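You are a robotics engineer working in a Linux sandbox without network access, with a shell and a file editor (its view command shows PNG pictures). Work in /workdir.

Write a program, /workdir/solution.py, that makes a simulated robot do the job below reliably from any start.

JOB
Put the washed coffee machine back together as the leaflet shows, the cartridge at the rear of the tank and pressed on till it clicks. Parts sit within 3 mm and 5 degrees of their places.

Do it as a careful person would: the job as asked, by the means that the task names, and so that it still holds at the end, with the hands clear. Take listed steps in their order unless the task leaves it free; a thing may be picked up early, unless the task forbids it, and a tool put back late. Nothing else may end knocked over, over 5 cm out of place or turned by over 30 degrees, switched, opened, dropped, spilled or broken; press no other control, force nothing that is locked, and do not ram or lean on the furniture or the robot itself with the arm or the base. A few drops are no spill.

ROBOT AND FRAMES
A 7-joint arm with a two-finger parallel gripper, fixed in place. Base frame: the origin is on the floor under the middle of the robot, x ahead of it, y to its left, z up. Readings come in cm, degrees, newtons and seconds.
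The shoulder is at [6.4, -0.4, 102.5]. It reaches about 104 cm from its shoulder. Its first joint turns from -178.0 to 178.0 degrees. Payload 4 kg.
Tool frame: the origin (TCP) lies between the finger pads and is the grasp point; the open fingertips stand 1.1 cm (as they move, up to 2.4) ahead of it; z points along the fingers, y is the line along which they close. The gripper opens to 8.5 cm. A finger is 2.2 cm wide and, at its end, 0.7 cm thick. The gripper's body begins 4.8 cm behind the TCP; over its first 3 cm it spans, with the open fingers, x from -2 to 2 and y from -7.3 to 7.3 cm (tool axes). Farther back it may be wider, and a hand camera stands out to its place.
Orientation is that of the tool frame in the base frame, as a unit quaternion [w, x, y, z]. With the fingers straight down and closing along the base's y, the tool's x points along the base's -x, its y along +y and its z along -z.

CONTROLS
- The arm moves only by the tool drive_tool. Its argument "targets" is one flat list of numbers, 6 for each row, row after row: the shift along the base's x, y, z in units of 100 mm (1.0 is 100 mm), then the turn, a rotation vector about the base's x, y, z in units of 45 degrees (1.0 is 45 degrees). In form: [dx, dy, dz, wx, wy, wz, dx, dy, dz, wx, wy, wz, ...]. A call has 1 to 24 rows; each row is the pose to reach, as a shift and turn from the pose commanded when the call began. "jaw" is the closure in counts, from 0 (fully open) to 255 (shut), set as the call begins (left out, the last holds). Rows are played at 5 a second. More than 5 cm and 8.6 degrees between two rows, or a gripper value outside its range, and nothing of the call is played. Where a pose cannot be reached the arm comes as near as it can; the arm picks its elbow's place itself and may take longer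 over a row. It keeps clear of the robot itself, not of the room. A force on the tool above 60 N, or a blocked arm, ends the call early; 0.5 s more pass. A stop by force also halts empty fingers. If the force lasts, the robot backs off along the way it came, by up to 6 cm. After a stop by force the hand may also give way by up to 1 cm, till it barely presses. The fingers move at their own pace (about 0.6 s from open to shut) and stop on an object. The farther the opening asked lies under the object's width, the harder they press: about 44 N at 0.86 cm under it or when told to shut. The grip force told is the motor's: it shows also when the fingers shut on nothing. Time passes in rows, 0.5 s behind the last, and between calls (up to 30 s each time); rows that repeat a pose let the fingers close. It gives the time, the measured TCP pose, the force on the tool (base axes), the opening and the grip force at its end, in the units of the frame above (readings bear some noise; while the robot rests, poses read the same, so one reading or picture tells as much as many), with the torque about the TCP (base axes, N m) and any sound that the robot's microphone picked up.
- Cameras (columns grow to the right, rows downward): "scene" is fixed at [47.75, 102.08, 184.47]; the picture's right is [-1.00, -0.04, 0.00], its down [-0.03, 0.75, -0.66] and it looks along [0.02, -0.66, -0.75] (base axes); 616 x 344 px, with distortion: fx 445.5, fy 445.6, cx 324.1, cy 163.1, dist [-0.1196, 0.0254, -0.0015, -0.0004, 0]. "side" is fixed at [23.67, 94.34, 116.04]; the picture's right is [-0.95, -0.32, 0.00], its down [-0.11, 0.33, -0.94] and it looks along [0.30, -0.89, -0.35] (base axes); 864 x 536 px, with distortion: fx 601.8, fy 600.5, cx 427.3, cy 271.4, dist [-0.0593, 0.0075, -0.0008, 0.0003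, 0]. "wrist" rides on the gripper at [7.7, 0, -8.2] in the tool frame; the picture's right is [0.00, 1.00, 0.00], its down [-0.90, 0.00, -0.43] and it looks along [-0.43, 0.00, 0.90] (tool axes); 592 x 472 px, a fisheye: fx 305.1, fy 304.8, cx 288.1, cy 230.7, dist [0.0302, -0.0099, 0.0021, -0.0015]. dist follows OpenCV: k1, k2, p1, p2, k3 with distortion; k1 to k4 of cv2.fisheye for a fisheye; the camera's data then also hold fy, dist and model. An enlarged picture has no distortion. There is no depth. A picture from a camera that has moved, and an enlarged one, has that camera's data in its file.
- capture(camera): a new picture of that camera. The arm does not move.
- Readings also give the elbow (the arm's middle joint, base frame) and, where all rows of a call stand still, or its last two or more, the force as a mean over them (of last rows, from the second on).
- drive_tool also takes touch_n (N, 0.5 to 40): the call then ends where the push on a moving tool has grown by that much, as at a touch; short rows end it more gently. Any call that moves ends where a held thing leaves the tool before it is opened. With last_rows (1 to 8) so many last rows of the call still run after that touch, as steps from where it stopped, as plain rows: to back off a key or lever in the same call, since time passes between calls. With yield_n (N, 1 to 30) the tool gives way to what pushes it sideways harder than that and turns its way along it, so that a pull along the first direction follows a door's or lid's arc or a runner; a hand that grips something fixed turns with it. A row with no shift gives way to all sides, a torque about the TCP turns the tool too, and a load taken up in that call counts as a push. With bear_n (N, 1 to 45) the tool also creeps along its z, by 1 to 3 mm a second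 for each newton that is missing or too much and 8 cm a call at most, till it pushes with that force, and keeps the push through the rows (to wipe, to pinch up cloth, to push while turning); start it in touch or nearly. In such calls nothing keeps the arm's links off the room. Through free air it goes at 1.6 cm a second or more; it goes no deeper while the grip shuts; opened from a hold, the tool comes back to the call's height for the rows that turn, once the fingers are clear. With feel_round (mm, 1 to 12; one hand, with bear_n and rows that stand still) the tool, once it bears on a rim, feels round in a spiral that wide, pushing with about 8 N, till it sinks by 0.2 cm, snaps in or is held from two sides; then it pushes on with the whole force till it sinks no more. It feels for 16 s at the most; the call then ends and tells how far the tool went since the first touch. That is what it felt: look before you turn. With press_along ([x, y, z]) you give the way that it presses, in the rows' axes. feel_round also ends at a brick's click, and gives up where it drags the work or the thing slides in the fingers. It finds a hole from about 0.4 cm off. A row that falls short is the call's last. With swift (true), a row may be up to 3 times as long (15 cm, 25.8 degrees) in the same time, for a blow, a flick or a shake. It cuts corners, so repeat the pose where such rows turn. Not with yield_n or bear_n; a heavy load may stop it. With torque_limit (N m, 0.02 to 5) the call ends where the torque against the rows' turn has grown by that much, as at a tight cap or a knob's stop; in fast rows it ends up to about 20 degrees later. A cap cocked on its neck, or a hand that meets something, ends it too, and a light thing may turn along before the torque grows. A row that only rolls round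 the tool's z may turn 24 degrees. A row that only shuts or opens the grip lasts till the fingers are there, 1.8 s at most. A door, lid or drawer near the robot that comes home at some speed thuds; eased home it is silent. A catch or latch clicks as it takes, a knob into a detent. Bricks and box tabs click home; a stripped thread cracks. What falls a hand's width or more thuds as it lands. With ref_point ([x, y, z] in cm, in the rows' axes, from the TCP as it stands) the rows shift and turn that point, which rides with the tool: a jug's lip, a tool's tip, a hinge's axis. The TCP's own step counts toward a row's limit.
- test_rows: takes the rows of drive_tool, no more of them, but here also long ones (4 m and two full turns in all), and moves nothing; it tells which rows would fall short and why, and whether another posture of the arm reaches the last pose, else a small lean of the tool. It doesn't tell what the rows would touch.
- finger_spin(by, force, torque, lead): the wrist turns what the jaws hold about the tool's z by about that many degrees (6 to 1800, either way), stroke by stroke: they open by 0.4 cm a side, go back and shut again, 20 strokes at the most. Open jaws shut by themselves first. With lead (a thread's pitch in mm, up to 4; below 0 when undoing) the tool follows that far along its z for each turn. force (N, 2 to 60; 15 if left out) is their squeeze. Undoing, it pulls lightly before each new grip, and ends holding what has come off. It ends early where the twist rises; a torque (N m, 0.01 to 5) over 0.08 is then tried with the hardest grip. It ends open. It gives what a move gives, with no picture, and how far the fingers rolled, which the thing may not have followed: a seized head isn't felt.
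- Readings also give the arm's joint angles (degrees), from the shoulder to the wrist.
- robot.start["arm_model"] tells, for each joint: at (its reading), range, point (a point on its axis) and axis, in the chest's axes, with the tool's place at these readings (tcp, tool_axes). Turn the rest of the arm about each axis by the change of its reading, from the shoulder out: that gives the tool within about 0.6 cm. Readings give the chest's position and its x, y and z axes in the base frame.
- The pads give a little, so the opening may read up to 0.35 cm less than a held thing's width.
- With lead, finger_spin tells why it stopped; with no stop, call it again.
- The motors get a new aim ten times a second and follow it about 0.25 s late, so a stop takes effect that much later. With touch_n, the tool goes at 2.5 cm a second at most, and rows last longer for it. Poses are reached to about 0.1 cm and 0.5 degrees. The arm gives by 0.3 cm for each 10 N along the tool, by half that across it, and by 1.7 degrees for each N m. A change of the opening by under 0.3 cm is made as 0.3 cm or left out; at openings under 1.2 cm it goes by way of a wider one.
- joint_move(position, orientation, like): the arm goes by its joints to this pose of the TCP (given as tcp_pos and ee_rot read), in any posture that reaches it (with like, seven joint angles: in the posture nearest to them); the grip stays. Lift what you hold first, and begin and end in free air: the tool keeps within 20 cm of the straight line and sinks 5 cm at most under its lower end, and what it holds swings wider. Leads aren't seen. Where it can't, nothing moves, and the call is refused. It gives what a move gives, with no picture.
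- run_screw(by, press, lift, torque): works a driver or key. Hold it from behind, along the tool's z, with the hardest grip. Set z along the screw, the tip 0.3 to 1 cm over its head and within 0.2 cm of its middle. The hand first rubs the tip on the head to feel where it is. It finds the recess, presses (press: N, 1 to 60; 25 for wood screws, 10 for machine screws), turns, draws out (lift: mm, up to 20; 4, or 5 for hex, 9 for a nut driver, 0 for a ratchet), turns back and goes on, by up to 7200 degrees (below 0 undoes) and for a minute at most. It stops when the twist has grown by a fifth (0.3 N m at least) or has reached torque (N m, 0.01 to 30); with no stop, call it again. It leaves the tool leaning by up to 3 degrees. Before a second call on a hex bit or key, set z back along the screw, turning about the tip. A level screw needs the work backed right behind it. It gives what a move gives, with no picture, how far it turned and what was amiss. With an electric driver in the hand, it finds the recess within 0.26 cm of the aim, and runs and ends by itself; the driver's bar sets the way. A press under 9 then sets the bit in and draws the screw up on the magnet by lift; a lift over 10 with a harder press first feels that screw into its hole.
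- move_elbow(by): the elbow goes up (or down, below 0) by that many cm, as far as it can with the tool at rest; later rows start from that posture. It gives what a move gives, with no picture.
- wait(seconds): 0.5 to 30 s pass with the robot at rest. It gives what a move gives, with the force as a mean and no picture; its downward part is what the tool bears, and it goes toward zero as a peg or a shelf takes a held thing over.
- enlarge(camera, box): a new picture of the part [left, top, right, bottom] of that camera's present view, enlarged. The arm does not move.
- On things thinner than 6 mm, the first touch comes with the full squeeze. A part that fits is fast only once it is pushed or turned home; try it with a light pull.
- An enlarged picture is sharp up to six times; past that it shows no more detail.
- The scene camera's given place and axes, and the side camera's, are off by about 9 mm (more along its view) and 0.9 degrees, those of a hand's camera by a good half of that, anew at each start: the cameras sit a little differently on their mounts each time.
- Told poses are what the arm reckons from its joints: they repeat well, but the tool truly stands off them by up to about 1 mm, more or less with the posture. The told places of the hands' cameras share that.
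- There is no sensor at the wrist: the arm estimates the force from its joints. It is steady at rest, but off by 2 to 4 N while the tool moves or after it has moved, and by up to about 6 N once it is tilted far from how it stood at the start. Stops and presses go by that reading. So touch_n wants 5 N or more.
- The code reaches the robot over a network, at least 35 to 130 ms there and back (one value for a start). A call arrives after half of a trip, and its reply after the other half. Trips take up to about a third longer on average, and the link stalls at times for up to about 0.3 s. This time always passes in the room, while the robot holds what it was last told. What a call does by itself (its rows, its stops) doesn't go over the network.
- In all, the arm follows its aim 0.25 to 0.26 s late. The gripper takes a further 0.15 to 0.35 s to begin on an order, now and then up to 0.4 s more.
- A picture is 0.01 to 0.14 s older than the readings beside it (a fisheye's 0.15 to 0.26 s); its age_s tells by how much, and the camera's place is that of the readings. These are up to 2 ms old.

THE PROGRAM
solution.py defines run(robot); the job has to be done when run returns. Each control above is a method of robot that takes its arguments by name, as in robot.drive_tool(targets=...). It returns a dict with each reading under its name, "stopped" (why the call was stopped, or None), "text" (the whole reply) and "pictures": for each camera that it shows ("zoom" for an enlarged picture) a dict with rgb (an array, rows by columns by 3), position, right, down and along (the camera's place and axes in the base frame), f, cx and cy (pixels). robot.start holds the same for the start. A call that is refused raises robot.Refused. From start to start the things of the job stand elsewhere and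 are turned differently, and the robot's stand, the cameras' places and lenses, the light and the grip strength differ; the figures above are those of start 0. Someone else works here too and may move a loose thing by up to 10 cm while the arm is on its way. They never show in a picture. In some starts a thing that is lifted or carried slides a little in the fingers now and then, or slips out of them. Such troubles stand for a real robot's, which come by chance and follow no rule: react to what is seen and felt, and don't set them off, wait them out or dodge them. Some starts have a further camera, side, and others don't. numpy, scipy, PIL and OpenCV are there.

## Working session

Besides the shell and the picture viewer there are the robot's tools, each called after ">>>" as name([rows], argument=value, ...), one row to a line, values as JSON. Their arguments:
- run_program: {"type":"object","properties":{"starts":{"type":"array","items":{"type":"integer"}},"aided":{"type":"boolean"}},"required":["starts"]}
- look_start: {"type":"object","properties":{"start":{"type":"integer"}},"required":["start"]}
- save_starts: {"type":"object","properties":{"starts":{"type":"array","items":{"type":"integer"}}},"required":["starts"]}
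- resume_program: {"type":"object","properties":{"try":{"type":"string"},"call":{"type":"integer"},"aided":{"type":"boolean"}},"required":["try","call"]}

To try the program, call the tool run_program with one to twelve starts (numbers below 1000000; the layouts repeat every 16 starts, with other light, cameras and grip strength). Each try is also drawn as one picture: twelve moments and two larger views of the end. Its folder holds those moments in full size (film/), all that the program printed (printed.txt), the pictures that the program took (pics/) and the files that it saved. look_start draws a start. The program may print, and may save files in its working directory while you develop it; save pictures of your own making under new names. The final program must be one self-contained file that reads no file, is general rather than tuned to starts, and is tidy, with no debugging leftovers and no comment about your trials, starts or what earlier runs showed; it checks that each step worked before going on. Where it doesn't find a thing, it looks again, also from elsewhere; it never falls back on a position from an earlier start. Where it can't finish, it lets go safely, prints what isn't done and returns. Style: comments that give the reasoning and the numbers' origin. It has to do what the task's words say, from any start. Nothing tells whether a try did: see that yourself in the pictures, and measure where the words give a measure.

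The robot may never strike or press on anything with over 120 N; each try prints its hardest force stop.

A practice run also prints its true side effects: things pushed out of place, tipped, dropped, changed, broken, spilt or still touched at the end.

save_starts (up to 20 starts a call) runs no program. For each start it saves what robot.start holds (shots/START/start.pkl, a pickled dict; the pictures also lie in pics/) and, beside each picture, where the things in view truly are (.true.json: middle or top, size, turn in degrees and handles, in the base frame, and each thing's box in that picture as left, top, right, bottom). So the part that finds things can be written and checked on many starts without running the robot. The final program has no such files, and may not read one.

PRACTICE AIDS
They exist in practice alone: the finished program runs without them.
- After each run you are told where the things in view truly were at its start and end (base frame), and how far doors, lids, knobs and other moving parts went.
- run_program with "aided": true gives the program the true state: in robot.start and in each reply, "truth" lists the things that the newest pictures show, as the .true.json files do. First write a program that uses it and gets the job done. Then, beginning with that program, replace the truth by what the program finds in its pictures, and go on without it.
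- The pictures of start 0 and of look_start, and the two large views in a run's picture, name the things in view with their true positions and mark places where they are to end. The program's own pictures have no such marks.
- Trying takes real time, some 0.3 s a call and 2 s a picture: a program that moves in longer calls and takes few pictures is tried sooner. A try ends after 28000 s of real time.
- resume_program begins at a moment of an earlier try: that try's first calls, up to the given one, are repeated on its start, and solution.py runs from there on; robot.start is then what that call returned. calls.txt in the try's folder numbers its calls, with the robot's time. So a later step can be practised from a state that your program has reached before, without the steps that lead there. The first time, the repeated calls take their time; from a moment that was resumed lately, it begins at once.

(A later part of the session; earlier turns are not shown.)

>>> run_program(starts=[1009,1012,1013,1015,1022,1023,1027,1030,1034,1037], aided=true)

```text
start 1009: the program ran to its end; ended at 1313 s after 609 calls; force stops 0; side effects: none; picture: runs/023_start1009/film.png
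truly, at the start (base frame, cm): coffee machine middle [68.8, 2.3, 82.5], turned -96.0 degrees; water tank middle [67.3, 22.6, 79.0], turned -90.0 degrees; riser pipe middle [53.5, 34.5, 80.2], turned -90.0 degrees; tank lid middle [81.0, 28.3, 75.2], turned 31.0 degrees; coffee jug middle [74.2, -25.2, 78.0], turned -87.0 degrees; jug lid middle [74.7, -41.6, 75.1], turned -76.0 degrees; mixing tube middle [53.5, 27.5, 78.6], turned -90.0 degrees; basket bracket middle [50.4, -11.5, 75.4], turned 165.0 degrees; filter basket middle [50.9, -25.0, 77.0], turned -78.0 degrees; mesh filter middle [63.7, -18.9, 76.3], turned -89.0 degrees; basket lid middle [55.7, -39.3, 75.8], turned 5.0 degrees; outlet arm middle [53.9, 4.6, 75.2], turned 107.0 degrees; coffee scoop middle [57.6, 35.6, 74.9], turned 17.0 degrees; filter cartridge middle [62.8, 41.8, 75.3], turned 93.0 degrees; drying block middle [53.5, 27.5, 75.6], turned -90.0 degrees
truly, at the end (base frame, cm): coffee machine middle [68.8, 2.3, 82.5], turned -96.0 degrees; water tank middle [69.7, 10.8, 90.0], turned -97.0 degrees; riser pipe middle [69.7, 10.8, 91.2], turned -113.0 degrees; tank lid middle [69.7, 10.8, 95.6], turned 83.0 degrees; coffee jug middle [68.0, -4.6, 80.6], turned -96.0 degrees; jug lid middle [68.3, -2.6, 85.0], turned 50.0 degrees; mixing tube middle [68.3, -2.6, 82.8], turned -81.0 degrees; basket bracket middle [68.5, -0.3, 89.3], turned -96.0 degrees; filter basket middle [68.2, -2.6, 90.2], turned -86.0 degrees; mesh filter middle [68.2, -2.6, 90.0], turned 84.0 degrees; basket lid middle [68.2, -2.6, 94.5], turned 119.0 degrees; outlet arm middle [68.9, 4.1, 97.0], turned -96.0 degrees; coffee scoop middle [63.8, 5.0, 81.2], turned -97.0 degrees; filter cartridge middle [72.9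, 10.4, 89.8], turned 174.0 degrees; drying block middle [53.5, 27.5, 75.6], turned -90.0 degrees
truly, parts that move: microwave start button slides from 0 (shut) to 2 (open) mm: -0 at the start, -0 to -0 on the way, -0 at the end
[229] Trying again: the tank lid is not where it was.
[281] Trying again: the jug has slipped out of the fingers.
[607] The coffee machine is together again.
[609] OFF: 
[609] calls 609 time 1309.0 cpu 109

start 1012: the program ran to its end; ended at 1010 s after 562 calls; force stops 0; side effects: none; picture: runs/023_start1012/film.png
truly, at the start (base frame, cm): coffee machine middle [68.0, 15.1, 82.5], turned -95.0 degrees; water tank middle [66.5, 40.1, 79.0], turned -86.0 degrees; riser pipe middle [46.9, 47.5, 80.2], turned -95.0 degrees; tank lid middle [67.2, 52.3, 75.2], turned -22.0 degrees; coffee jug middle [71.0, -6.4, 78.0], turned -90.0 degrees; jug lid middle [72.2, -24.0, 75.1], turned 141.0 degrees; mixing tube middle [46.4, 40.5, 78.6], turned -95.0 degrees; basket bracket middle [48.0, 1.4, 75.4], turned -88.0 degrees; filter basket middle [46.2, -16.8, 77.0], turned -128.0 degrees; mesh filter middle [58.5, -6.0, 76.3], turned -103.0 degrees; basket lid middle [59.5, -18.1, 75.8], turned -81.0 degrees; outlet arm middle [50.1, 18.6, 75.2], turned -62.0 degrees; coffee scoop middle [51.0, 46.5, 75.0], turned -11.0 degrees; filter cartridge middle [49.6, 62.5, 75.3], turned 122.0 degrees
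truly, at the end (base frame, cm): coffee machine middle [68.0, 15.1, 82.5], turned -95.0 degrees; water tank middle [68.8, 23.5, 90.0], turned -95.0 degrees; riser pipe middle [68.8, 23.5, 91.2], turned 175.0 degrees; tank lid middle [68.8, 23.4, 95.6], turned -95.0 degrees; coffee jug middle [67.3, 8.2, 80.6], turned -95.0 degrees; jug lid middle [67.7, 10.2, 85.0], turned 171.0 degrees; mixing tube middle [67.6, 10.1, 82.8], turned -80.0 degrees; basket bracket middle [67.8, 12.5, 89.3], turned -95.0 degrees; filter basket middle [67.6, 10.1, 90.2], turned -88.0 degrees; mesh filter middle [67.5, 9.9, 90.0], turned 46.0 degrees; basket lid middle [67.6, 10.0, 94.5], turned 80.0 degrees; outlet arm middle [68.2, 16.7, 97.0], turned -96.0 degrees; coffee scoop middle [63.0, 17.7, 81.2], turned -95.0 degrees; filter cartridge middle [72.0, 23.2, 89.8], turned -146.0 degrees
truly, parts that move: microwave start button slides from 0 (shut) to 2 (open) mm: -0 at the start, -0 to -0 on the way, -0 at the end
[42] Trying again: the tank is not where it was.
[560] The coffee machine is together again.
[562] OFF: mesh [ 0.22 -0.04 -0.03] yaw 0 tilt 1
[562] calls 562 time 1006.4 cpu 114

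start 1013: the program ran to its end; ended at 1377 s after 633 calls; force stops 0; side effects: none; picture: runs/023_start1013/film.png
truly, at the start (base frame, cm): coffee machine middle [54.5, 1.5, 82.5], turned -90.0 degrees; water tank middle [61.8, 20.2, 79.0], turned 82.0 degrees; riser pipe middle [36.3, 34.7, 80.2], turned -93.0 degrees; tank lid middle [68.9, 32.4, 75.2], turned 2.0 degrees; coffee jug middle [62.4, -20.2, 78.0], turned -93.0 degrees; jug lid middle [62.5, -33.7, 75.1], turned -101.0 degrees; mixing tube middle [36.0, 27.8, 78.6], turned -93.0 degrees; basket bracket middle [41.3, -12.5, 75.4], turned -87.0 degrees; filter basket middle [37.2, -38.5, 77.0], turned 12.0 degrees; mesh filter middle [67.1, -47.3, 76.3], turned -128.0 degrees; basket lid middle [49.9, -28.6, 75.8], turned -77.0 degrees; outlet arm middle [37.9, 6.5, 75.2], turned -15.0 degrees; coffee scoop middle [66.6, 3.0, 74.9], turned 23.0 degrees; filter cartridge middle [46.9, 23.0, 75.3], turned 79.0 degrees; drying block middle [36.0, 27.8, 75.6], turned -93.0 degrees
truly, at the end (base frame, cm): coffee machine middle [54.5, 1.5, 82.5], turned -90.0 degrees; water tank middle [54.4, 9.9, 90.0], turned 90.0 degrees; riser pipe middle [34.8, 36.1, 80.3], turned -77.0 degrees; tank lid middle [68.9, 32.4, 75.2], turned 2.0 degrees; coffee jug middle [62.4, -20.2, 78.0], turned -93.0 degrees; jug lid middle [62.5, -33.7, 75.1], turned -101.0 degrees; mixing tube middle [35.2, 28.7, 78.6], turned -90.0 degrees; basket bracket middle [41.3, -12.5, 75.4], turned -87.0 degrees; filter basket middle [37.2, -38.5, 77.0], turned 12.0 degrees; mesh filter middle [67.1, -47.3, 76.3], turned -128.0 degrees; basket lid middle [49.9, -28.6, 75.8], turned -77.0 degrees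; outlet arm middle [37.9, 6.5, 75.2], turned -15.0 degrees; filter cartridge middle [49.7, 23.3, 78.3], turned 66.0 degrees; drying block middle [35.2, 28.8, 75.6], turned -89.0 degrees
truly, parts that move: microwave start button slides from 0 (shut) to 2 (open) mm: -0 at the start, -0 to -0 on the way, -0 at the end
[245] Trying again: the tank is not where it was.
[348] Trying again: the cartridge doesn't click.
[368] Trying again: the cartridge doesn't click.
[414] Trying again: the cartridge doesn't click.
[434] Trying again: the cartridge doesn't click.
[481] Trying again: the cartridge doesn't click.
[501] Trying again: the cartridge doesn't click.
[547] Trying again: the cartridge doesn't click.
[569] Trying again: the cartridge doesn't click.
[615] Trying again: the cartridge doesn't click.
[615] Stopping: trying again is of no use.
[631] Not done: cartridge, pipe, tank lid, jug, jug lid, tube, bracket, basket, mesh, basket lid, scoop, outlet arm.
[633] OFF: tank [ 0.1 -0.1  0. ] yaw -180 tilt 0; cartridge [-13.3  -8.  -11.4] yaw 0 tilt 0; pipe [-26.1 -19.7 -10.9] yaw 0 tilt 6; tank lid [-22.4   14.4  -20.47] yaw -88 tilt 0; jug [14.87  7.9  -2.63] yaw -3 tilt 0; jug lid [30.2  8.  -9.9] yaw 0 tilt 0; tube [-32.2 -19.3  -4.2] yaw 0 tilt 0; bracket [ 11.4  -13.2  -13.99] yaw 3 tilt 0; basket [ 35.   -17.3  -13.27] yaw 0 tilt 0; mesh [ 43.8   12.6  -13.73] yaw 0 tilt 0; basket lid [ 25.1   -4.6  -18.73] yaw 0 tilt 0; scoop [ 0.7 17.3 -6.4] yaw 113 tilt 90; outlet arm [ -3.25 -16.6  -21.9 ] yaw 75 tilt 0
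[633] calls 633 time 1376.5 cpu 179

start 1015: the program ran to its end; ended at 1054 s after 550 calls; force stops 0; side effects: none; picture: runs/023_start1015/film.png
truly, at the start (base frame, cm): coffee machine middle [50.3, 38.7, 82.5], turned -34.0 degrees; water tank middle [40.1, 59.4, 79.0], turned -155.0 degrees; riser pipe middle [15.1, 52.1, 80.2], turned -46.0 degrees; tank lid middle [27.6, 74.7, 75.2], turned 67.0 degrees; coffee jug middle [75.7, 29.1, 78.0], turned -43.0 degrees; jug lid middle [87.2, 16.7, 75.1], turned 92.0 degrees; mixing tube middle [20.0, 47.0, 78.6], turned -46.0 degrees; basket bracket middle [47.7, 16.2, 75.4], turned -49.0 degrees; filter basket middle [57.8, 2.3, 77.0], turned 85.0 degrees; mesh filter middle [64.9, 22.6, 76.3], turned 127.0 degrees; basket lid middle [74.7, 7.5, 75.8], turned -110.0 degrees; outlet arm middle [31.0, 27.3, 75.2], turned 137.0 degrees; coffee scoop middle [33.8, 31.9, 74.9], turned -133.0 degrees; filter cartridge middle [21.9, 58.7, 75.3], turned -112.0 degrees; drying block middle [20.0, 47.0, 75.6], turned -46.0 degrees
truly, at the end (base frame, cm): coffee machine middle [50.3, 38.7, 82.5], turned -34.0 degrees; water tank middle [43.3, 43.6, 90.0], turned -34.0 degrees; riser pipe middle [43.3, 43.6, 91.2], turned 146.0 degrees; tank lid middle [43.2, 43.6, 95.6], turned 146.0 degrees; coffee jug middle [56.0, 34.8, 80.6], turned -35.0 degrees; jug lid middle [54.5, 36.0, 85.0], turned 175.0 degrees; mixing tube middle [54.4, 36.0, 82.8], turned 161.0 degrees; basket bracket middle [52.5, 37.3, 89.3], turned -34.0 degrees; filter basket middle [54.4, 35.9, 90.2], turned -54.0 degrees; mesh filter middle [54.4, 35.9, 90.0], turned 166.0 degrees; basket lid middle [54.4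, 35.9, 94.5], turned -84.0 degrees; outlet arm middle [48.9, 39.7, 97.0], turned -34.0 degrees; coffee scoop middle [45.6, 35.7, 81.2], turned -35.0 degrees; filter cartridge middle [45.1, 46.2, 89.7], turned 171.0 degrees; drying block middle [19.9, 47.1, 75.6], turned -46.0 degrees
[83] Trying again: the cartridge has slipped out of the fingers.
[548] The coffee machine is together again.
[550] OFF: 
[550] calls 550 time 1049.7 cpu 123

start 1022: the program ran to its end; ended at 899 s after 495 calls; force stops 0; side effects: none; picture: runs/023_start1022/film.png
truly, at the start (base frame, cm): coffee machine middle [68.9, -3.2, 82.5], turned -88.0 degrees; water tank middle [71.7, 20.4, 79.0], turned 69.0 degrees; riser pipe middle [60.5, 30.1, 80.2], turned -93.0 degrees; tank lid middle [56.7, 43.0, 75.2], turned 159.0 degrees; coffee jug middle [77.4, -27.1, 78.0], turned 20.0 degrees; jug lid middle [79.6, -43.4, 75.1], turned -172.0 degrees; mixing tube middle [60.1, 23.1, 78.6], turned -93.0 degrees; basket bracket middle [52.6, -10.9, 75.4], turned -76.0 degrees; filter basket middle [50.3, -37.6, 77.0], turned -121.0 degrees; mesh filter middle [62.3, -24.7, 76.3], turned -82.0 degrees; basket lid middle [63.5, -45.7, 75.8], turned 175.0 degrees; outlet arm middle [80.1, 5.1, 75.2], turned -93.0 degrees; coffee scoop middle [47.8, 7.1, 74.9], turned 28.0 degrees; filter cartridge middle [48.5, 19.5, 75.3], turned -24.0 degrees; drying block middle [60.1, 23.1, 75.6], turned -93.0 degrees
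truly, at the end (base frame, cm): coffee machine middle [68.9, -3.2, 82.5], turned -88.0 degrees; water tank middle [68.7, 5.4, 90.0], turned -88.0 degrees; riser pipe middle [68.7, 5.4, 91.2], turned -176.0 degrees; tank lid middle [68.7, 5.4, 95.6], turned 92.0 degrees; coffee jug middle [69.2, -10.1, 80.6], turned -88.0 degrees; jug lid middle [69.2, -8.1, 85.0], turned -107.0 degrees; mixing tube middle [69.2, -8.1, 82.8], turned 76.0 degrees; basket bracket middle [69.0, -5.8, 89.3], turned -88.0 degrees; filter basket middle [69.0, -8.1, 90.2], turned -85.0 degrees; mesh filter middle [69.0, -8.2, 90.0], turned 77.0 degrees; basket lid middle [69.0, -8.1, 94.5], turned -96.0 degrees; outlet arm middle [68.9, -1.3, 97.0], turned -89.0 degrees; coffee scoop middle [63.7, -1.2, 81.2], turned -89.0 degrees; filter cartridge middle [71.9, 5.5, 89.8], turned -173.0 degrees
truly, parts that move: microwave start button slides from 0 (shut) to 2 (open) mm: -0 at the start, -0 to -0 on the way, -0 at the end
[493] The coffee machine is together again.
[495] OFF: 
[495] calls 495 time 895.1 cpu 101

start 1023: the program ran to its end; ended at 1788 s after 778 calls; force stops 0; side effects: none; picture: runs/023_start1023/film.png
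truly, at the start (base frame, cm): coffee machine middle [79.1, 17.0, 82.5], turned -1.0 degrees; water tank middle [65.7, 32.5, 79.0], turned -149.0 degrees; riser pipe middle [50.7, 38.3, 80.2], turned -95.0 degrees; tank lid middle [71.3, 50.3, 75.2], turned -40.0 degrees; coffee jug middle [70.8, -20.9, 78.0], turned -67.0 degrees; jug lid middle [74.4, -40.6, 75.1], turned -56.0 degrees; mixing tube middle [50.1, 31.3, 78.6], turned -95.0 degrees; basket bracket middle [65.5, -0.7, 75.4], turned 20.0 degrees; filter basket middle [43.8, -12.1, 77.0], turned 35.0 degrees; mesh filter middle [57.5, -15.0, 76.3], turned -103.0 degrees; basket lid middle [52.7, -38.3, 75.8], turned 56.0 degrees; outlet arm middle [53.5, 8.3, 75.2], turned -98.0 degrees; coffee scoop middle [40.4, 20.0, 74.9], turned -49.0 degrees; filter cartridge middle [56.1, 51.5, 75.3], turned 101.0 degrees; leaflet middle [93.2, -16.9, 87.3], turned -84.0 degrees
truly, at the end (base frame, cm): coffee machine middle [79.1, 17.0, 82.5], turned -1.0 degrees; water tank middle [70.6, 17.2, 90.0], turned -1.0 degrees; riser pipe middle [70.7, 17.2, 91.2], turned 179.0 degrees; tank lid middle [70.6, 17.1, 95.6], turned -1.0 degrees; coffee jug middle [86.0, 17.0, 80.6], turned -1.0 degrees; jug lid middle [84.1, 17.2, 85.0], turned 48.0 degrees; mixing tube middle [84.2, 17.2, 82.8], turned -60.0 degrees; basket bracket middle [81.7, 17.0, 89.3], turned -1.0 degrees; filter basket middle [84.0, 17.0, 90.2], turned -11.0 degrees; mesh filter middle [84.0, 16.9, 90.0], turned -17.0 degrees; basket lid middle [84.0, 17.0, 94.5], turned 159.0 degrees; outlet arm middle [53.5, 8.3, 75.2], turned -98.0 degrees; coffee scoop middle [56.7, 35.2, 76.8], turned 12.0 degrees; filter cartridge middle [70.7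, 20.4, 89.8], turned -79.0 degrees; drying block middle [54.2, 39.3, 75.6], turned -105.0 degrees; microwave start button middle [65.9, 81.0, 95.9], slid to -0.0 (shut 0.0, open 0.2)
truly, parts that move: microwave start button slides from 0 (shut) to 2 (open) mm: -0 at the start, -0 to -0 on the way, -0 at the end
[130] Trying again: the cartridge doesn't click.
[147] Trying again: the cartridge doesn't click.
[153] Trying again: the cartridge is 0.3 cm and 12 degrees off its line.
[174] Trying again: the cartridge doesn't click.
[179] Trying again: the cartridge is 0.8 cm and 21 degrees off its line.
[478] Trying again: the basket lid has slipped out of the fingers.
[603] Trying again: the scoop is not where it was.
[656] Trying again: the scoop stops 2.6 cm short.
[671] Trying again: the scoop stops 2.6 cm short.
[686] Trying again: the scoop stops 2.5 cm short.
[701] Trying again: the scoop stops 2.5 cm short.
[716] Trying again: the scoop stops 2.4 cm short.
[731] Trying again: the scoop stops 2.8 cm short.
[746] Trying again: the scoop stops 2.7 cm short.
[761] Trying again: the scoop stops 2.7 cm short.
[761] Stopping: trying again is of no use.
[776] Not done: scoop, outlet arm.
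[778] OFF: jug lid [-0.    0.29  0.  ] yaw 0 tilt 0; tube [ 0.1   0.29 -0.  ] yaw 0 tilt 0; scoop [-20.51  23.01  -4.5 ] yaw 13 tilt 57; outlet arm [-23.69  -9.15 -21.9 ] yaw -97 tilt 0
[778] calls 778 time 1787.7 cpu 231

start 1027: the program ran to its end; ended at 1305 s after 725 calls; force stops 0; side effects: none; picture: runs/023_start1027/film.png
truly, at the start (base frame, cm): coffee machine middle [69.2, 29.6, 82.5], turned -41.0 degrees; water tank middle [58.2, 47.9, 79.0], turned -60.0 degrees; riser pipe middle [29.5, 34.4, 80.2], turned -49.0 degrees; tank lid middle [47.3, 55.0, 75.2], turned -109.0 degrees; coffee jug middle [86.3, 11.6, 78.0], turned -52.0 degrees; jug lid middle [98.2, 5.9, 75.1], turned 136.0 degrees; mixing tube middle [34.2, 29.2, 78.6], turned -49.0 degrees; basket bracket middle [60.1, 4.7, 75.4], turned -45.0 degrees; filter basket middle [71.7, -7.2, 77.0], turned -40.0 degrees; mesh filter middle [67.1, 11.3, 76.3], turned -46.0 degrees; basket lid middle [88.8, -10.7, 75.8], turned -68.0 degrees; outlet arm middle [52.6, 21.8, 75.2], turned -41.0 degrees; coffee scoop middle [47.2, 11.9, 74.9], turned -31.0 degrees; filter cartridge middle [46.2, 39.3, 75.3], turned 59.0 degrees; microwave start button middle [14.2, 79.1, 95.9], slid to -0.0 (shut 0.0, open 0.2); drying block middle [34.2, 29.2, 75.6], turned -49.0 degrees
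truly, at the end (base frame, cm): coffee machine middle [69.2, 29.6, 82.5], turned -41.0 degrees; water tank middle [62.8, 35.1, 90.0], turned -41.0 degrees; riser pipe middle [62.7, 35.1, 91.2], turned -22.0 degrees; tank lid middle [62.8, 35.2, 95.6], turned -41.0 degrees; coffee jug middle [74.5, 25.0, 80.6], turned -41.0 degrees; jug lid middle [73.1, 26.2, 85.0], turned -131.0 degrees; mixing tube middle [73.0, 26.2, 82.8], turned -35.0 degrees; basket bracket middle [71.2, 27.9, 89.3], turned -41.0 degrees; filter basket middle [72.9, 26.4, 90.2], turned -18.0 degrees; mesh filter middle [73.0, 26.3, 90.0], turned 44.0 degrees; basket lid middle [72.9, 26.4, 94.5], turned -93.0 degrees; outlet arm middle [67.8, 30.8, 97.0], turned -41.0 degrees; coffee scoop middle [64.2, 27.0, 81.2], turned -42.0 degrees; filter cartridge middle [64.9, 37.5, 89.8], turned -129.0 degrees; drying block middle [34.9, 29.4, 75.6], turned -48.0 degrees
truly, parts that move: microwave start button slides from 0 (shut) to 2 (open) mm: -0 at the start, -0 to -0 on the way, -0 at the end
[97] Trying again: the tank has slipped out of the fingers.
[131] Trying again: the fingers shut to 4.7 cm on the tank, not to 5.8.
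[518] Trying again: the basket is not where it was.
[723] The coffee machine is together again.
[725] OFF: 
[725] calls 725 time 1300.8 cpu 255

start 1030: the program ran to its end; ended at 1137 s after 582 calls; force stops 0; side effects: none; picture: runs/023_start1030/film.png
truly, at the start (base frame, cm): coffee machine middle [67.3, 10.4, 82.5], turned 92.0 degrees; water tank middle [83.9, 12.7, 79.0], turned -13.0 degrees; riser pipe middle [49.9, 41.8, 80.2], turned -96.0 degrees; tank lid middle [86.4, 30.0, 75.2], turned -83.0 degrees; coffee jug middle [75.8, -11.3, 78.0], turned -78.0 degrees; jug lid middle [67.5, -42.5, 75.1], turned -105.0 degrees; mixing tube middle [49.2, 34.8, 78.6], turned -96.0 degrees; basket bracket middle [54.0, -11.6, 75.4], turned -92.0 degrees; filter basket middle [49.6, -31.3, 77.0], turned 144.0 degrees; mesh filter middle [64.2, -9.7, 76.3], turned 85.0 degrees; basket lid middle [67.5, -25.7, 75.8], turned 170.0 degrees; outlet arm middle [51.5, 10.5, 75.2], turned -134.0 degrees; coffee scoop middle [54.0, 20.8, 74.9], turned -62.0 degrees; filter cartridge middle [64.6, 35.7, 75.3], turned 75.0 degrees; drying block middle [49.2, 34.8, 75.6], turned -96.0 degrees
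truly, at the end (base frame, cm): coffee machine middle [67.2, 10.4, 82.5], turned 92.0 degrees; water tank middle [67.5, 1.8, 90.0], turned 92.0 degrees; riser pipe middle [67.5, 1.8, 91.2], turned -170.0 degrees; tank lid middle [67.4, 1.8, 95.6], turned -87.0 degrees; coffee jug middle [67.0, 17.3, 80.6], turned 92.0 degrees; jug lid middle [67.0, 15.4, 85.0], turned -144.0 degrees; mixing tube middle [67.0, 15.5, 82.8], turned -72.0 degrees; basket bracket middle [67.1, 13.0, 89.3], turned 92.0 degrees; filter basket middle [67.0, 15.3, 90.2], turned -177.0 degrees; mesh filter middle [67.0, 15.4, 90.0], turned 137.0 degrees; basket lid middle [67.0, 15.5, 94.5], turned -155.0 degrees; outlet arm middle [67.2, 8.5, 97.3], turned 92.0 degrees; coffee scoop middle [72.5, 8.4, 81.2], turned 92.0 degrees; filter cartridge middle [64.3, 1.7, 89.8], turned -158.0 degrees; drying block middle [49.2, 34.9, 75.6], turned -96.0 degrees
truly, parts that move: microwave start button slides from 0 (shut) to 2 (open) mm: -0 at the start, -0 to -0 on the way, -0 at the end
[206] Trying again: the jug has slipped out of the fingers.
[257] Trying again: the jug lid has slipped out of the fingers.
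[368] The bracket doesn't sit well and is set right.
[580] The coffee machine is together again.
[582] OFF: outlet arm [-0.15  0.07  0.2 ] yaw 0 tilt 2
[582] calls 582 time 1133.6 cpu 122

start 1034: the program ran to its end; ended at 999 s after 551 calls; force stops 0; side effects: none; picture: runs/023_start1034/film.png
truly, at the start (base frame, cm): coffee machine middle [59.4, -6.3, 82.5], turned -92.0 degrees; water tank middle [59.0, 15.4, 79.0], turned -98.0 degrees; riser pipe middle [42.6, 33.8, 80.2], turned -98.0 degrees; tank lid middle [72.1, 30.9, 75.2], turned 95.0 degrees; coffee jug middle [63.6, -32.6, 78.0], turned -172.0 degrees; jug lid middle [66.9, -45.9, 75.1], turned -67.0 degrees; mixing tube middle [41.7, 26.9, 78.6], turned -98.0 degrees; basket bracket middle [40.5, -17.9, 75.4], turned -147.0 degrees; filter basket middle [44.6, -32.5, 77.0], turned -70.0 degrees; mesh filter middle [42.3, 1.2, 76.3], turned -84.0 degrees; basket lid middle [52.8, -45.2, 75.8], turned -96.0 degrees; outlet arm middle [75.8, 15.7, 75.2], turned 81.0 degrees; coffee scoop middle [49.8, 13.2, 74.9], turned -3.0 degrees; filter cartridge middle [65.9, 40.5, 75.3], turned -52.0 degrees; drying block middle [41.7, 26.9, 75.6], turned -98.0 degrees
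truly, at the end (base frame, cm): coffee machine middle [59.4, -6.3, 82.5], turned -92.0 degrees; water tank middle [59.7, 2.2, 90.0], turned -92.0 degrees; riser pipe middle [59.7, 2.2, 91.2], turned 90.0 degrees; tank lid middle [59.7, 2.2, 95.6], turned 88.0 degrees; coffee jug middle [59.2, -13.2, 80.6], turned -92.0 degrees; jug lid middle [59.2, -11.4, 85.0], turned -89.0 degrees; mixing tube middle [59.2, -11.4, 82.8], turned 73.0 degrees; basket bracket middle [59.3, -8.9, 89.3], turned -92.0 degrees; filter basket middle [59.2, -11.3, 90.2], turned 16.0 degrees; mesh filter middle [59.3, -11.3, 90.0], turned -10.0 degrees; basket lid middle [59.3, -11.3, 94.5], turned -8.0 degrees; outlet arm middle [59.5, -4.6, 97.0], turned -92.0 degrees; coffee scoop middle [54.3, -3.9, 81.2], turned -92.0 degrees; filter cartridge middle [62.9, 2.1, 89.7], turned -176.0 degrees
truly, parts that move: microwave start button slides from 0 (shut) to 2 (open) mm: -0 at the start, -0 to -0 on the way, -0 at the end
[158] Trying again: the tank lid is not where it was.
[243] Trying again: the jug lid has slipped out of the fingers.
[549] The coffee machine is together again.
[551] OFF: 
[551] calls 551 time 995.3 cpu 115

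start 1037: the program ran to its end; ended at 1021 s after 552 calls; force stops 0; side effects: none; picture: runs/023_start1037/film.png
truly, at the start (base frame, cm): coffee machine middle [67.3, 0.5, 82.5], turned -91.0 degrees; water tank middle [66.3, 19.5, 79.0], turned -74.0 degrees; riser pipe middle [49.3, 29.8, 80.2], turned -81.0 degrees; tank lid middle [53.2, 3.8, 75.2], turned 150.0 degrees; coffee jug middle [79.6, -21.8, 78.0], turned 171.0 degrees; jug lid middle [76.7, -43.4, 75.1], turned 121.0 degrees; mixing tube middle [50.3, 22.9, 78.6], turned -81.0 degrees; basket bracket middle [52.4, -11.7, 75.4], turned -92.0 degrees; filter basket middle [52.9, -26.2, 77.0], turned -81.0 degrees; mesh filter middle [64.2, -22.4, 76.3], turned -95.0 degrees; basket lid middle [62.1, -42.0, 75.8], turned -143.0 degrees; outlet arm middle [78.1, 26.6, 75.2], turned 112.0 degrees; coffee scoop middle [79.3, 7.9, 74.9], turned -45.0 degrees; filter cartridge middle [60.4, 46.3, 75.3], turned -41.0 degrees
truly, at the end (base frame, cm): coffee machine middle [67.3, 0.5, 82.5], turned -91.0 degrees; water tank middle [67.4, 9.0, 90.0], turned -90.0 degrees; riser pipe middle [67.4, 9.1, 91.2], turned 180.0 degrees; tank lid middle [67.4, 9.1, 95.6], turned 90.0 degrees; coffee jug middle [67.3, -6.4, 80.6], turned -90.0 degrees; jug lid middle [67.3, -4.4, 85.0], turned -176.0 degrees; mixing tube middle [67.4, -4.3, 82.8], turned -91.0 degrees; basket bracket middle [67.3, -2.1, 89.3], turned -91.0 degrees; filter basket middle [67.2, -4.5, 90.2], turned -81.0 degrees; mesh filter middle [67.2, -4.6, 90.0], turned 99.0 degrees; basket lid middle [67.2, -4.7, 94.5], turned -146.0 degrees; outlet arm middle [67.3, 2.4, 97.3], turned -91.0 degrees;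 coffee scoop middle [62.1, 2.7, 81.2], turned -91.0 degrees; filter cartridge middle [70.6, 9.0, 89.8], turned 170.0 degrees; drying block middle [50.3, 22.9, 75.6], turned -81.0 degrees
truly, parts that move: microwave start button slides from 0 (shut) to 2 (open) mm: -0 at the start, -0 to -0 on the way, -0 at the end
[516] The outlet arm doesn't sit well and is set right.
[550] Not done: outlet arm.
[552] OFF: tube [-0.2   0.18 -0.  ] yaw 0 tilt 0; outlet arm [-0.15 -0.03  0.2 ] yaw 0 tilt 2
[552] calls 552 time 1017.9 cpu 122
```

```bash
cd /workdir; (./mocks 100 131 >/dev/null 2>&1 &) ; grep -E "tell_ends|PRINT|< find |> take|> put|< put|< take|survey" runs/023_start1013/log.txt | cut -c1-190 | head -50
```

```text
[   0    0.0] > survey
[  18   26.6]  < find True  (0.9s)
[  18   26.6]  < find True machine: d[-0.17  0.15 -0.  ] yaw 0.2 tilt 0.0/0 (1.4s)
[  34   52.7]  < find False  (4.1s)
[  34   52.7]  < find True tank: d[ 0.05 -0.18  0.13] yaw -1.1 tilt 0.0/0 (1.2s)
[  34   52.7]  < find False  (4.1s)
[  34   52.7]  < find False  (1.6s)
[  34   52.7]  < find True jug: d[-0.27  0.02  0.11] yaw 0.3 tilt 0.0/0 (1.5s)
[  34   52.7]  < find False  (1.1s)
[  34   52.7]  < find False  (1.6s)
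[  34   52.7]  < find True basket: d[-0.66  0.29  0.13] yaw 0.0 tilt 0.0/0 (0.4s)
[  34   52.7]  < find False  (1.2s)
[  34   52.7]  < find False  (1.0s)
[  34   52.7]  < find False  (2.3s)
[  34   52.7]  < find True outlet arm: d[-0.27  0.52  0.13] yaw -0.2 tilt 0.0/0 (0.8s)
[  34   52.7] < survey mount [ 0.26 -0.18 -0.74][-0.15 -0.07  0.25] h 74.14 lost ['block', 'cartridge', 'tank lid', 'jug lid', 'bracket', 'mesh', 'basket lid', 'scoop'] (25.4s)
[  37   81.0] < find False  (0.2s)
[  44   91.4] < find True  (1.9s)
[  47   96.9] < find False  (0.4s)
[  54  107.5] < find True cartridge: d[ 0.06 -0.03  0.14] yaw 0.0 tilt 90.0/90 (1.6s)
[  60  118.2] < find True cartridge: d[0.07 0.06 0.14] yaw 0.0 tilt 90.0/90 (0.2s)
[  63  124.0] < find False  (0.3s)
[  70  134.5] < find False  (1.8s)
[  79  154.4] < find False  (36.0s)
[  97  208.5] < find True tank lid: d[ 0.04 -0.12  0.16] yaw -0.5 tilt 0.0/0 (3.3s)
[ 103  226.0] < find True tank lid: d[-0.   -0.02  0.16] yaw -0.5 tilt 0.0/0 (0.4s)
[ 106  231.4] < find False  (0.6s)
[ 113  242.1] < find False  (2.8s)
[ 122  262.9] < find False  (16.9s)
[ 140  303.9] < find True jug lid: d[-0.03 -0.07  0.14] yaw 0.0 tilt 0.0/0 (4.0s)
[ 146  314.9] < find True jug lid: d[-0.04 -0.01  0.14] yaw 0.0 tilt 0.0/0 (0.4s)
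[ 149  319.3] < find False  (0.3s)
[ 156  329.8] < find True bracket: d[-0.05  0.01  0.13] yaw 0.1 tilt 0.0/0 (1.6s)
[ 162  343.5] < find True bracket: d[0.04 0.05 0.13] yaw -0.1 tilt 0.0/0 (0.6s)
[ 165  347.9] < find False  (0.6s)
[ 172  358.8] < find False  (2.0s)
[ 181  378.8] < find False  (11.1s)
[ 199  413.9] < find True mesh: d[-0.06 -0.1   0.2 ] yaw 0.0 tilt 0.0/0 (3.6s)
[ 205  427.6] < find True mesh: d[-0.05 -0.07  0.2 ] yaw 0.0 tilt 0.0/0 (0.4s)
[ 209  433.9] < find False  (0.5s)
[ 216  444.5] < find True basket lid: d[0.16 0.2  0.19] yaw 0.0 tilt 0.0/0 (1.4s)
[ 222  454.9] < find True basket lid: d[-0.02 -0.03  0.19] yaw 0.0 tilt 0.0/0 (0.3s)
[ 225  461.1] < find False  (0.7s)
[ 232  472.1] < find True scoop: d[ 0.   -0.04  0.14] yaw -0.0 tilt 90.0/90 (2.7s)
[ 238  487.9] < find True scoop: d[0.07 0.04 0.14] yaw -0.6 tilt 90.0/90 (0.4s)
[ 238  487.9] > take tank
[ 238  487.9]  > tell_ends tank
[ 242  494.9]  < tell_ends None tank: d[0.02 0.   0.14] yaw 0.0 tilt 0.0/0 (0.3s)
[ 245  509.4] PRINT Trying again: the tank is not where it was.
[ 249  520.5] < find True tank: d[-0.04  0.04  0.14] yaw -0.4 tilt 0.0/0 (0.4s)
```

```bash
cd /workdir; W=170 ./lg 023_start1013 1 34 'view|travel|drive' | grep -vE "fit (leaflet|block|cartridge|tank lid|jug lid|bracket|mesh|basket lid|scoop)" | head -90 | tail -70; W=170 ./lg 023_start1013 238 275 'view|travel|fit'; cd dev; python3 show.py 023_start1013 1-34 -c 4 -s 380
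```

```text
[ 18 26.6] fit machine sup 0.70 n 1863 moved [-0. 0. -0.] [ 0. -0. -0.]
[ 18 26.6] fit machine sup 0.70 n 1862 moved [ 2.14 -0.7 -0. ] [ 0. -0. 7.66]
[ 18 26.6] fit machine sup 0.70 n 1863 moved [ 0. 0. -0.] [ 0. -0. 0.02]
[ 18 26.6] < find True machine: d[-0.17 0.15 -0. ] yaw 0.2 tilt 0.0/0 (1.4s)
[ 18 26.6] > calibrate
[ 19 31.2] . joint 0 [ 48.37 0.74 108.42] F [-0.1 -0.4 -0.3] w 8.53 q [-2 7 -1 93 -2 69 12] 
[ 22 34.9] . joint 0 [ 41.79 -8.87 103.71] F [ 1.6 -0.4 1.2] w 8.53 q [-41 5 4 116 -43 64 12] 
[ 25 38.5] . joint 0 [36.38 1.11 98.54] F [ 0.2 -0.3 -1.1] w 8.53 q [ 1 7 2 112 -3 66 13] 
[ 26 41.2] . joint 0 [ 43.26 11.67 104.74] F [-0.6 -1.4 -0.6] w 8.53 q [ 40 8 -3 107 37 68 14] 
[ 29 48.7] . joint 0 [ 56.48 -2.18 108.73] F [ 0.6 0.7 -1.1] w 8.53 q [ -7 31 2 58 -9 96 -102] 
[ 32 51.9] . joint 0 [ 55.04 14.1 106.16] F [-0.9 -0.3 -0.8] w 8.53 q [ 29 38 1 55 22 101 -75] 
[ 34 52.7] fit machine sup 0.75 n 3657 moved [ 0.22 -0.1 0.13] [ 0. 0. -1.43]
[ 34 52.7] > find block
[ 34 52.7] < find False (4.1s)
[ 34 52.7] > find tank
[ 34 52.7] fit tank sup 0.59 n 431 moved [-0.2 -1.1 0. ] [0. 0. 5.94]
[ 34 52.7] fit tank sup 0.59 n 431 moved [ 0.01 -0. 0. ] [0. 0. 0.04]
[ 34 52.7] fit tank sup 0.60 n 433 moved [-0. 0.09 0. ] [ 0. 0. -1.55]
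[ 34 52.7] fit tank sup 0.60 n 433 moved [ 0.01 -0. 0. ] [ 0. 0. -0.01]
[ 34 52.7] fit tank sup 0.60 n 434 moved [ 1.72 -1.95 0. ] [ 0. 0. 13.34]
[ 34 52.7] fit tank sup 0.60 n 433 moved [ 0.13 -0.02 0. ] [ 0. -0. 0.11]
[ 34 52.7] fit tank sup 0.30 n 399 moved [ 0.88 -0.37 0. ] [ -0. 0. -10.1]
[ 34 52.7] < find True tank: d[ 0.05 -0.18 0.13] yaw -1.1 tilt 0.0/0 (1.2s)
[ 34 52.7] > find cartridge
[ 34 52.7] < find False (4.1s)
[ 34 52.7] > find tank lid
[ 34 52.7] < find False (1.6s)
[ 34 52.7] > find jug
[ 34 52.7] fit jug sup 0.61 n 750 moved [ 0.57 -0.1 -0. ] [-0. -0. -2.61]
[ 34 52.7] fit jug sup 0.61 n 750 moved [ 0. 0. -0.] [-0. -0. -0.1]
[ 34 52.7] fit jug sup 0.57 n 756 moved [ 0.22 -0.21 -0. ] [-0. -0. -2.79]
[ 34 52.7] fit jug sup 0.57 n 757 moved [ 0.21 0.01 -0. ] [-0. -0. -6.89]
[ 34 52.7] fit jug sup 0.55 n 747 moved [ 0.16 -0.48 -0. ] [-0. -0. 2.]
[ 34 52.7] fit jug sup 0.55 n 748 moved [-0.21 0.06 -0. ] [-0. -0. 6.78]
[ 34 52.7] fit jug sup 0.53 n 773 moved [ 1.01 -0.21 -0. ] [-0. -0. -4.06]
[ 34 52.7] fit jug sup 0.53 n 772 moved [ 0.03 0.02 -0. ] [-0. -0. -0.28]
[ 34 52.7] < find True jug: d[-0.27 0.02 0.11] yaw 0.3 tilt 0.0/0 (1.5s)
[ 34 52.7] > find jug lid
[ 34 52.7] < find False (1.1s)
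[ 34 52.7] > find bracket
[ 34 52.7] < find False (1.6s)
[ 34 52.7] > find basket
[ 34 52.7] fit basket sup 0.60 n 417 moved [ 0.57 -0.56 0. ] [-0. 0. 2.97]
[ 34 52.7] fit basket sup 0.61 n 413 moved [ 0.01 -0.01 0. ] [-0. 0. 2.39]
[ 34 52.7] fit basket sup 0.34 n 163 moved [ 0.25 -0.34 0. ] [ 0. -0. -1.43]
[ 34 52.7] fit basket sup 0.36 n 162 moved [ 0.04 -0.11 -0. ] [ 0. 0. -0.63]
[ 34 52.7] fit basket sup 0.38 n 141 moved [-0.54 -0.18 -0. ] [-0. 0. -0.84]
[ 34 52.7] fit basket sup 0.39 n 139 moved [-0.09 -0.05 -0. ] [0. 0. 0.04]
[ 34 52.7] fit basket sup 0.29 n 522 moved [-0.1 0.3 -0. ] [-0. -0. 0.28]
[ 34 52.7] < find True basket: d[-0.66 0.29 0.13] yaw 0.0 tilt 0.0/0 (0.4s)
[ 34 52.7] > find mesh
[ 34 52.7] < find False (1.2s)
[ 34 52.7] > find basket lid
[ 34 52.7] < find False (1.0s)
[ 34 52.7] > find scoop
[ 34 52.7] < find False (2.3s)
[ 34 52.7] > find outlet arm
[ 34 52.7] fit outlet arm sup 0.65 n 222 moved [ 0.12 -0.1 0. ] [ 0. 0. -0.38]
[ 34 52.7] fit outlet arm sup 0.65 n 218 moved [-0.01 -0.01 0. ] [0. 0. 0.14]
[ 34 52.7] fit outlet arm sup 0.07 n 160 moved [-0.15 -0.17 -0. ] [ 0. 0. -4.03]
[ 34 52.7] fit outlet arm sup 0.19 n 28 moved [ 0.26 -0.94 0. ] [0. 0. 1.6]
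[ 34 52.7] fit outlet arm sup 0.20 n 27 moved [ 0.21 -0.78 0. ] [0. 0. 1.44]
[ 34 52.7] < find True outlet arm: d[-0.27 0.52 0.13] yaw -0.2 tilt 0.0/0 (0.8s)
[ 34 52.7] fit machine sup 0.76 n 5577 moved [ 0.01 -0.04 0.02] [ 0. -0. 1.13]
[ 34 52.7] fit tank sup 0.71 n 866 moved [0.05 0.18 0.02] [ 0. -0. 0.97]
[ 34 52.7] fit jug sup 0.78 n 1410 moved [0.24 0.07 0.02] [-0. -0. -0.8]
[ 34 52.7] fit basket sup 0.73 n 417 moved [ 0.57 -0.32 0.02] [ 0. -0. 0.49]
[ 34 52.7] fit outlet arm sup 0.72 n 589 moved [ 0.18 -0.47 0.02] [0. 0. 0.34]
[ 34 52.7] fit None sup 0.94 n 458 moved [-0.46 -1.5 -0. ] [ 0. -0. -0.11]
[ 34 52.7] < survey mount [ 0.26 -0.18 -0.74][-0.15 -0.07 0.25] h 74.14 lost ['block', 'cartridge', 'tank lid', 'jug lid', 'bracket', 'mesh', 'basket lid', 'scoop'] (25.4
[ 238 487.9] > find scoop
[ 238 487.9] < find True scoop: d[0.07 0.04 0.14] yaw -0.6 tilt 90.0/90 (0.4s)
[ 238 487.9] > take tank
[ 238 487.9] > tell_ends tank
[ 239 489.5] . drive 2 [66.73 -4.84 96.2 ] F [ 1.8 0.8 -1.4] w 8.53 q [-18 51 0 49 -28 90 -70] 
[ 240 493.3] . joint 0 [51.51 20.24 97.51] F [ 0. -1.3 -0.4] w 8.53 q [ 30 15 0 111 20 30 -76] 
[ 241 494.9] . drive 3 {'touch_n': 12.0} [51.48 20.16 95.46] F [-0.8 -0.7 0.3] w 8.53 q [ 31 16 2 113 22 27 -79] 
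[ 242 494.9] < tell_ends None tank: d[0.02 0. 0.14] yaw 0.0 tilt 0.0/0 (0.3s)
[ 242 494.9] > next_step
[ 242 494.9] < next_step t[20 c0.7] machine[20 c0.1] grips [ 0. -0.27 8.45]a0w5.8/c0.3 (0.0s)
[ 243 507.4] . joint 0 [59.38 20.51 90.09] F [-0.5 -0.7 -0.3] w 8.53 q [ 27 33 1 94 18 38 133] 
[ 244 509.4] . drive 5 {'jaw': 51} [59.38 20.52 90.09] F [-0.5 -0.66 -0.29] w 6.83 q [ 27 33 1 94 18 38 133] 
[ 245 509.4] <! take Trouble('the tank is not where it was')
[ 245 509.4] PRINT Trying again: the tank is not where it was.
[ 246 517.7] . joint 0 [ 55.96 19.36 110.55] F [-0.2 -0.5 -1. ] w 6.83 q [ 24 22 2 68 2 78 -12] 
[ 247 519.7] . drive 5 {'jaw': 0} [ 55.96 19.36 110.55] F [-0.19 -0.47 -1.04] w 8.53 q [ 24 22 2 68 2 78 -12] 
[ 248 520.5] . drive 1 {'touch_n': 12.0} [ 55.94 19.2 110.44] F [-0.5 -0.2 -0.9] w 8.53 q [ 23 22 2 69 2 78 -12] 
[ 249 520.5] > find_in_holder tank
[ 249 520.5] < find_in_holder False tank: d[ 6.62 -2.3 0.14] yaw 0.0 tilt 0.0/0 (0.0s)
[ 249 520.5] > find tank
[ 249 520.5] < find True tank: d[-0.04 0.04 0.14] yaw -0.4 tilt 0.0/0 (0.4s)
[ 250 524.0] . joint 0 [44.97 22.42 99.93] F [-0.1 -1.1 0.7] w 8.53 q [ 41 11 -2 110 29 45 31] 
[ 251 524.8] . drive 1 {'touch_n': 12.0} [45.06 22.31 99.93] F [-0.4 -2. 1. ] w 8.53 q [ 41 11 -2 109 29 46 32] 
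[ 253 527.3] . joint 0 [45.03 15.38 96.12] F [0.1 1. 0.1] w 8.53 q [ 19 16 0 105 -5 53 3] 
[ 254 529.7] . joint 0 [51.42 11.68 99.31] F [ 1.8 0.4 -2.1] w 8.53 q [ -5 20 1 101 -37 60 -27] 
[ 255 530.5] . drive 1 {'touch_n': 12.0} [51.52 11.78 99.18] F [ 1.7 1.5 -1.9] w 8.53 q [ -6 21 1 101 -38 60 -26] 
[ 256 530.5] > find tank
[ 256 530.5] < find True tank: d[0.05 0.02 0.14] yaw 179.4 tilt 0.0/0 (0.8s)
[ 256 530.5] > take tank
[ 256 530.5] > tell_ends tank
[ 257 534.3] . joint 0 [55.81 23.02 98.53] F [ 0.9 -0.5 -1.6] w 8.53 q [25 42 -1 56 1 91 4] 
[ 258 535.0] . drive 1 {'touch_n': 12.0} [55.81 22.99 98.53] F [ 0.7 -0.9 -1.3] w 8.53 q [25 42 -1 56 1 90 5] 
[ 259 535.0] < tell_ends None tank: d[ 0.01 -0.01 0.14] yaw 179.6 tilt 0.0/0 (0.3s)
[ 259 535.0] > next_step
[ 259 535.0] < next_step t[0 c0.0] machine[0 c0.0] grips [0. 0. 7.2]a0w5.8/c0.0 (0.0s)
[ 260 537.9] . joint 0 [55.21 22.49 90.35] F [-0.8 0.4 -0.6] w 8.53 q [ 25 38 1 79 -1 63 -32] 
[ 261 539.9] . drive 5 {'jaw': 51} [55.21 22.49 90.35] F [-0.87 0.35 -0.61] w 6.83 q [ 25 38 1 79 -1 63 -32] 
[ 264 541.3] . drive 3 {'touch_n': 12.0} [55.21 22.49 89.26] F [ 0. 0.8 -0.5] w 6.8 q [ 25 39 1 79 -1 62 -32] 
[ 266 544.4] . drive 12 {'touch_n': 7.0} [55.27 22.49 85.81] F [ 0.6 0.6 -1.4] w 6.8 q [ 25 41 1 82 -1 57 -32] 
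[ 268 547.1] . drive 10 {'touch_n': 7.0} [55.14 22.52 83.27] F [-0.2 0.1 -0.2] w 6.8 q [ 25 43 1 84 -1 53 -32] 
[ 269 549.0] . drive 5 {'jaw': 117} [55.21 22.53 83.33] F [0.12 0.36 0.16] w 5.81 q [ 26 43 2 84 -1 53 -32] 
[ 270 550.5] . drive 4 [55.24 22.55 84.51] F [-0.1 0.2 -1.6] w 5.81 q [ 26 42 2 83 -1 55 -32] 
[ 271 550.5] < take tank: d[ 0.03 -0.03 0.1 ] yaw 179.4 tilt 0.1/0; machine: d[0.05 0.01 0.14] yaw -0.1 tilt 0.0/0 (0.7s)
[ 271 550.5] > put tank
[ 271 550.5] > next_step
[ 271 550.5] < next_step machine[0 c0.0] grips [0.03 0.02 7.26]a0w5.8/c0.0 (0.0s)
[ 272 552.4] . drive 5 [ 55.21 22.57 100.01] F [ 0.2 -0.8 -1.7] w 5.81 q [ 26 34 2 68 -1 78 -32] 
[ 273 554.2] . joint 0 [54.6 10.89 96.59] F [ 0.1 -0.2 -1.6] w 5.81 q [ 13 29 1 83 0 68 -13] 
[ 274 555.1] . joint 0 [54.57 9.99 96.45] F [ 0.3 0.2 -1.1] w 5.81 q [ 12 29 0 84 0 67 -11] 
```

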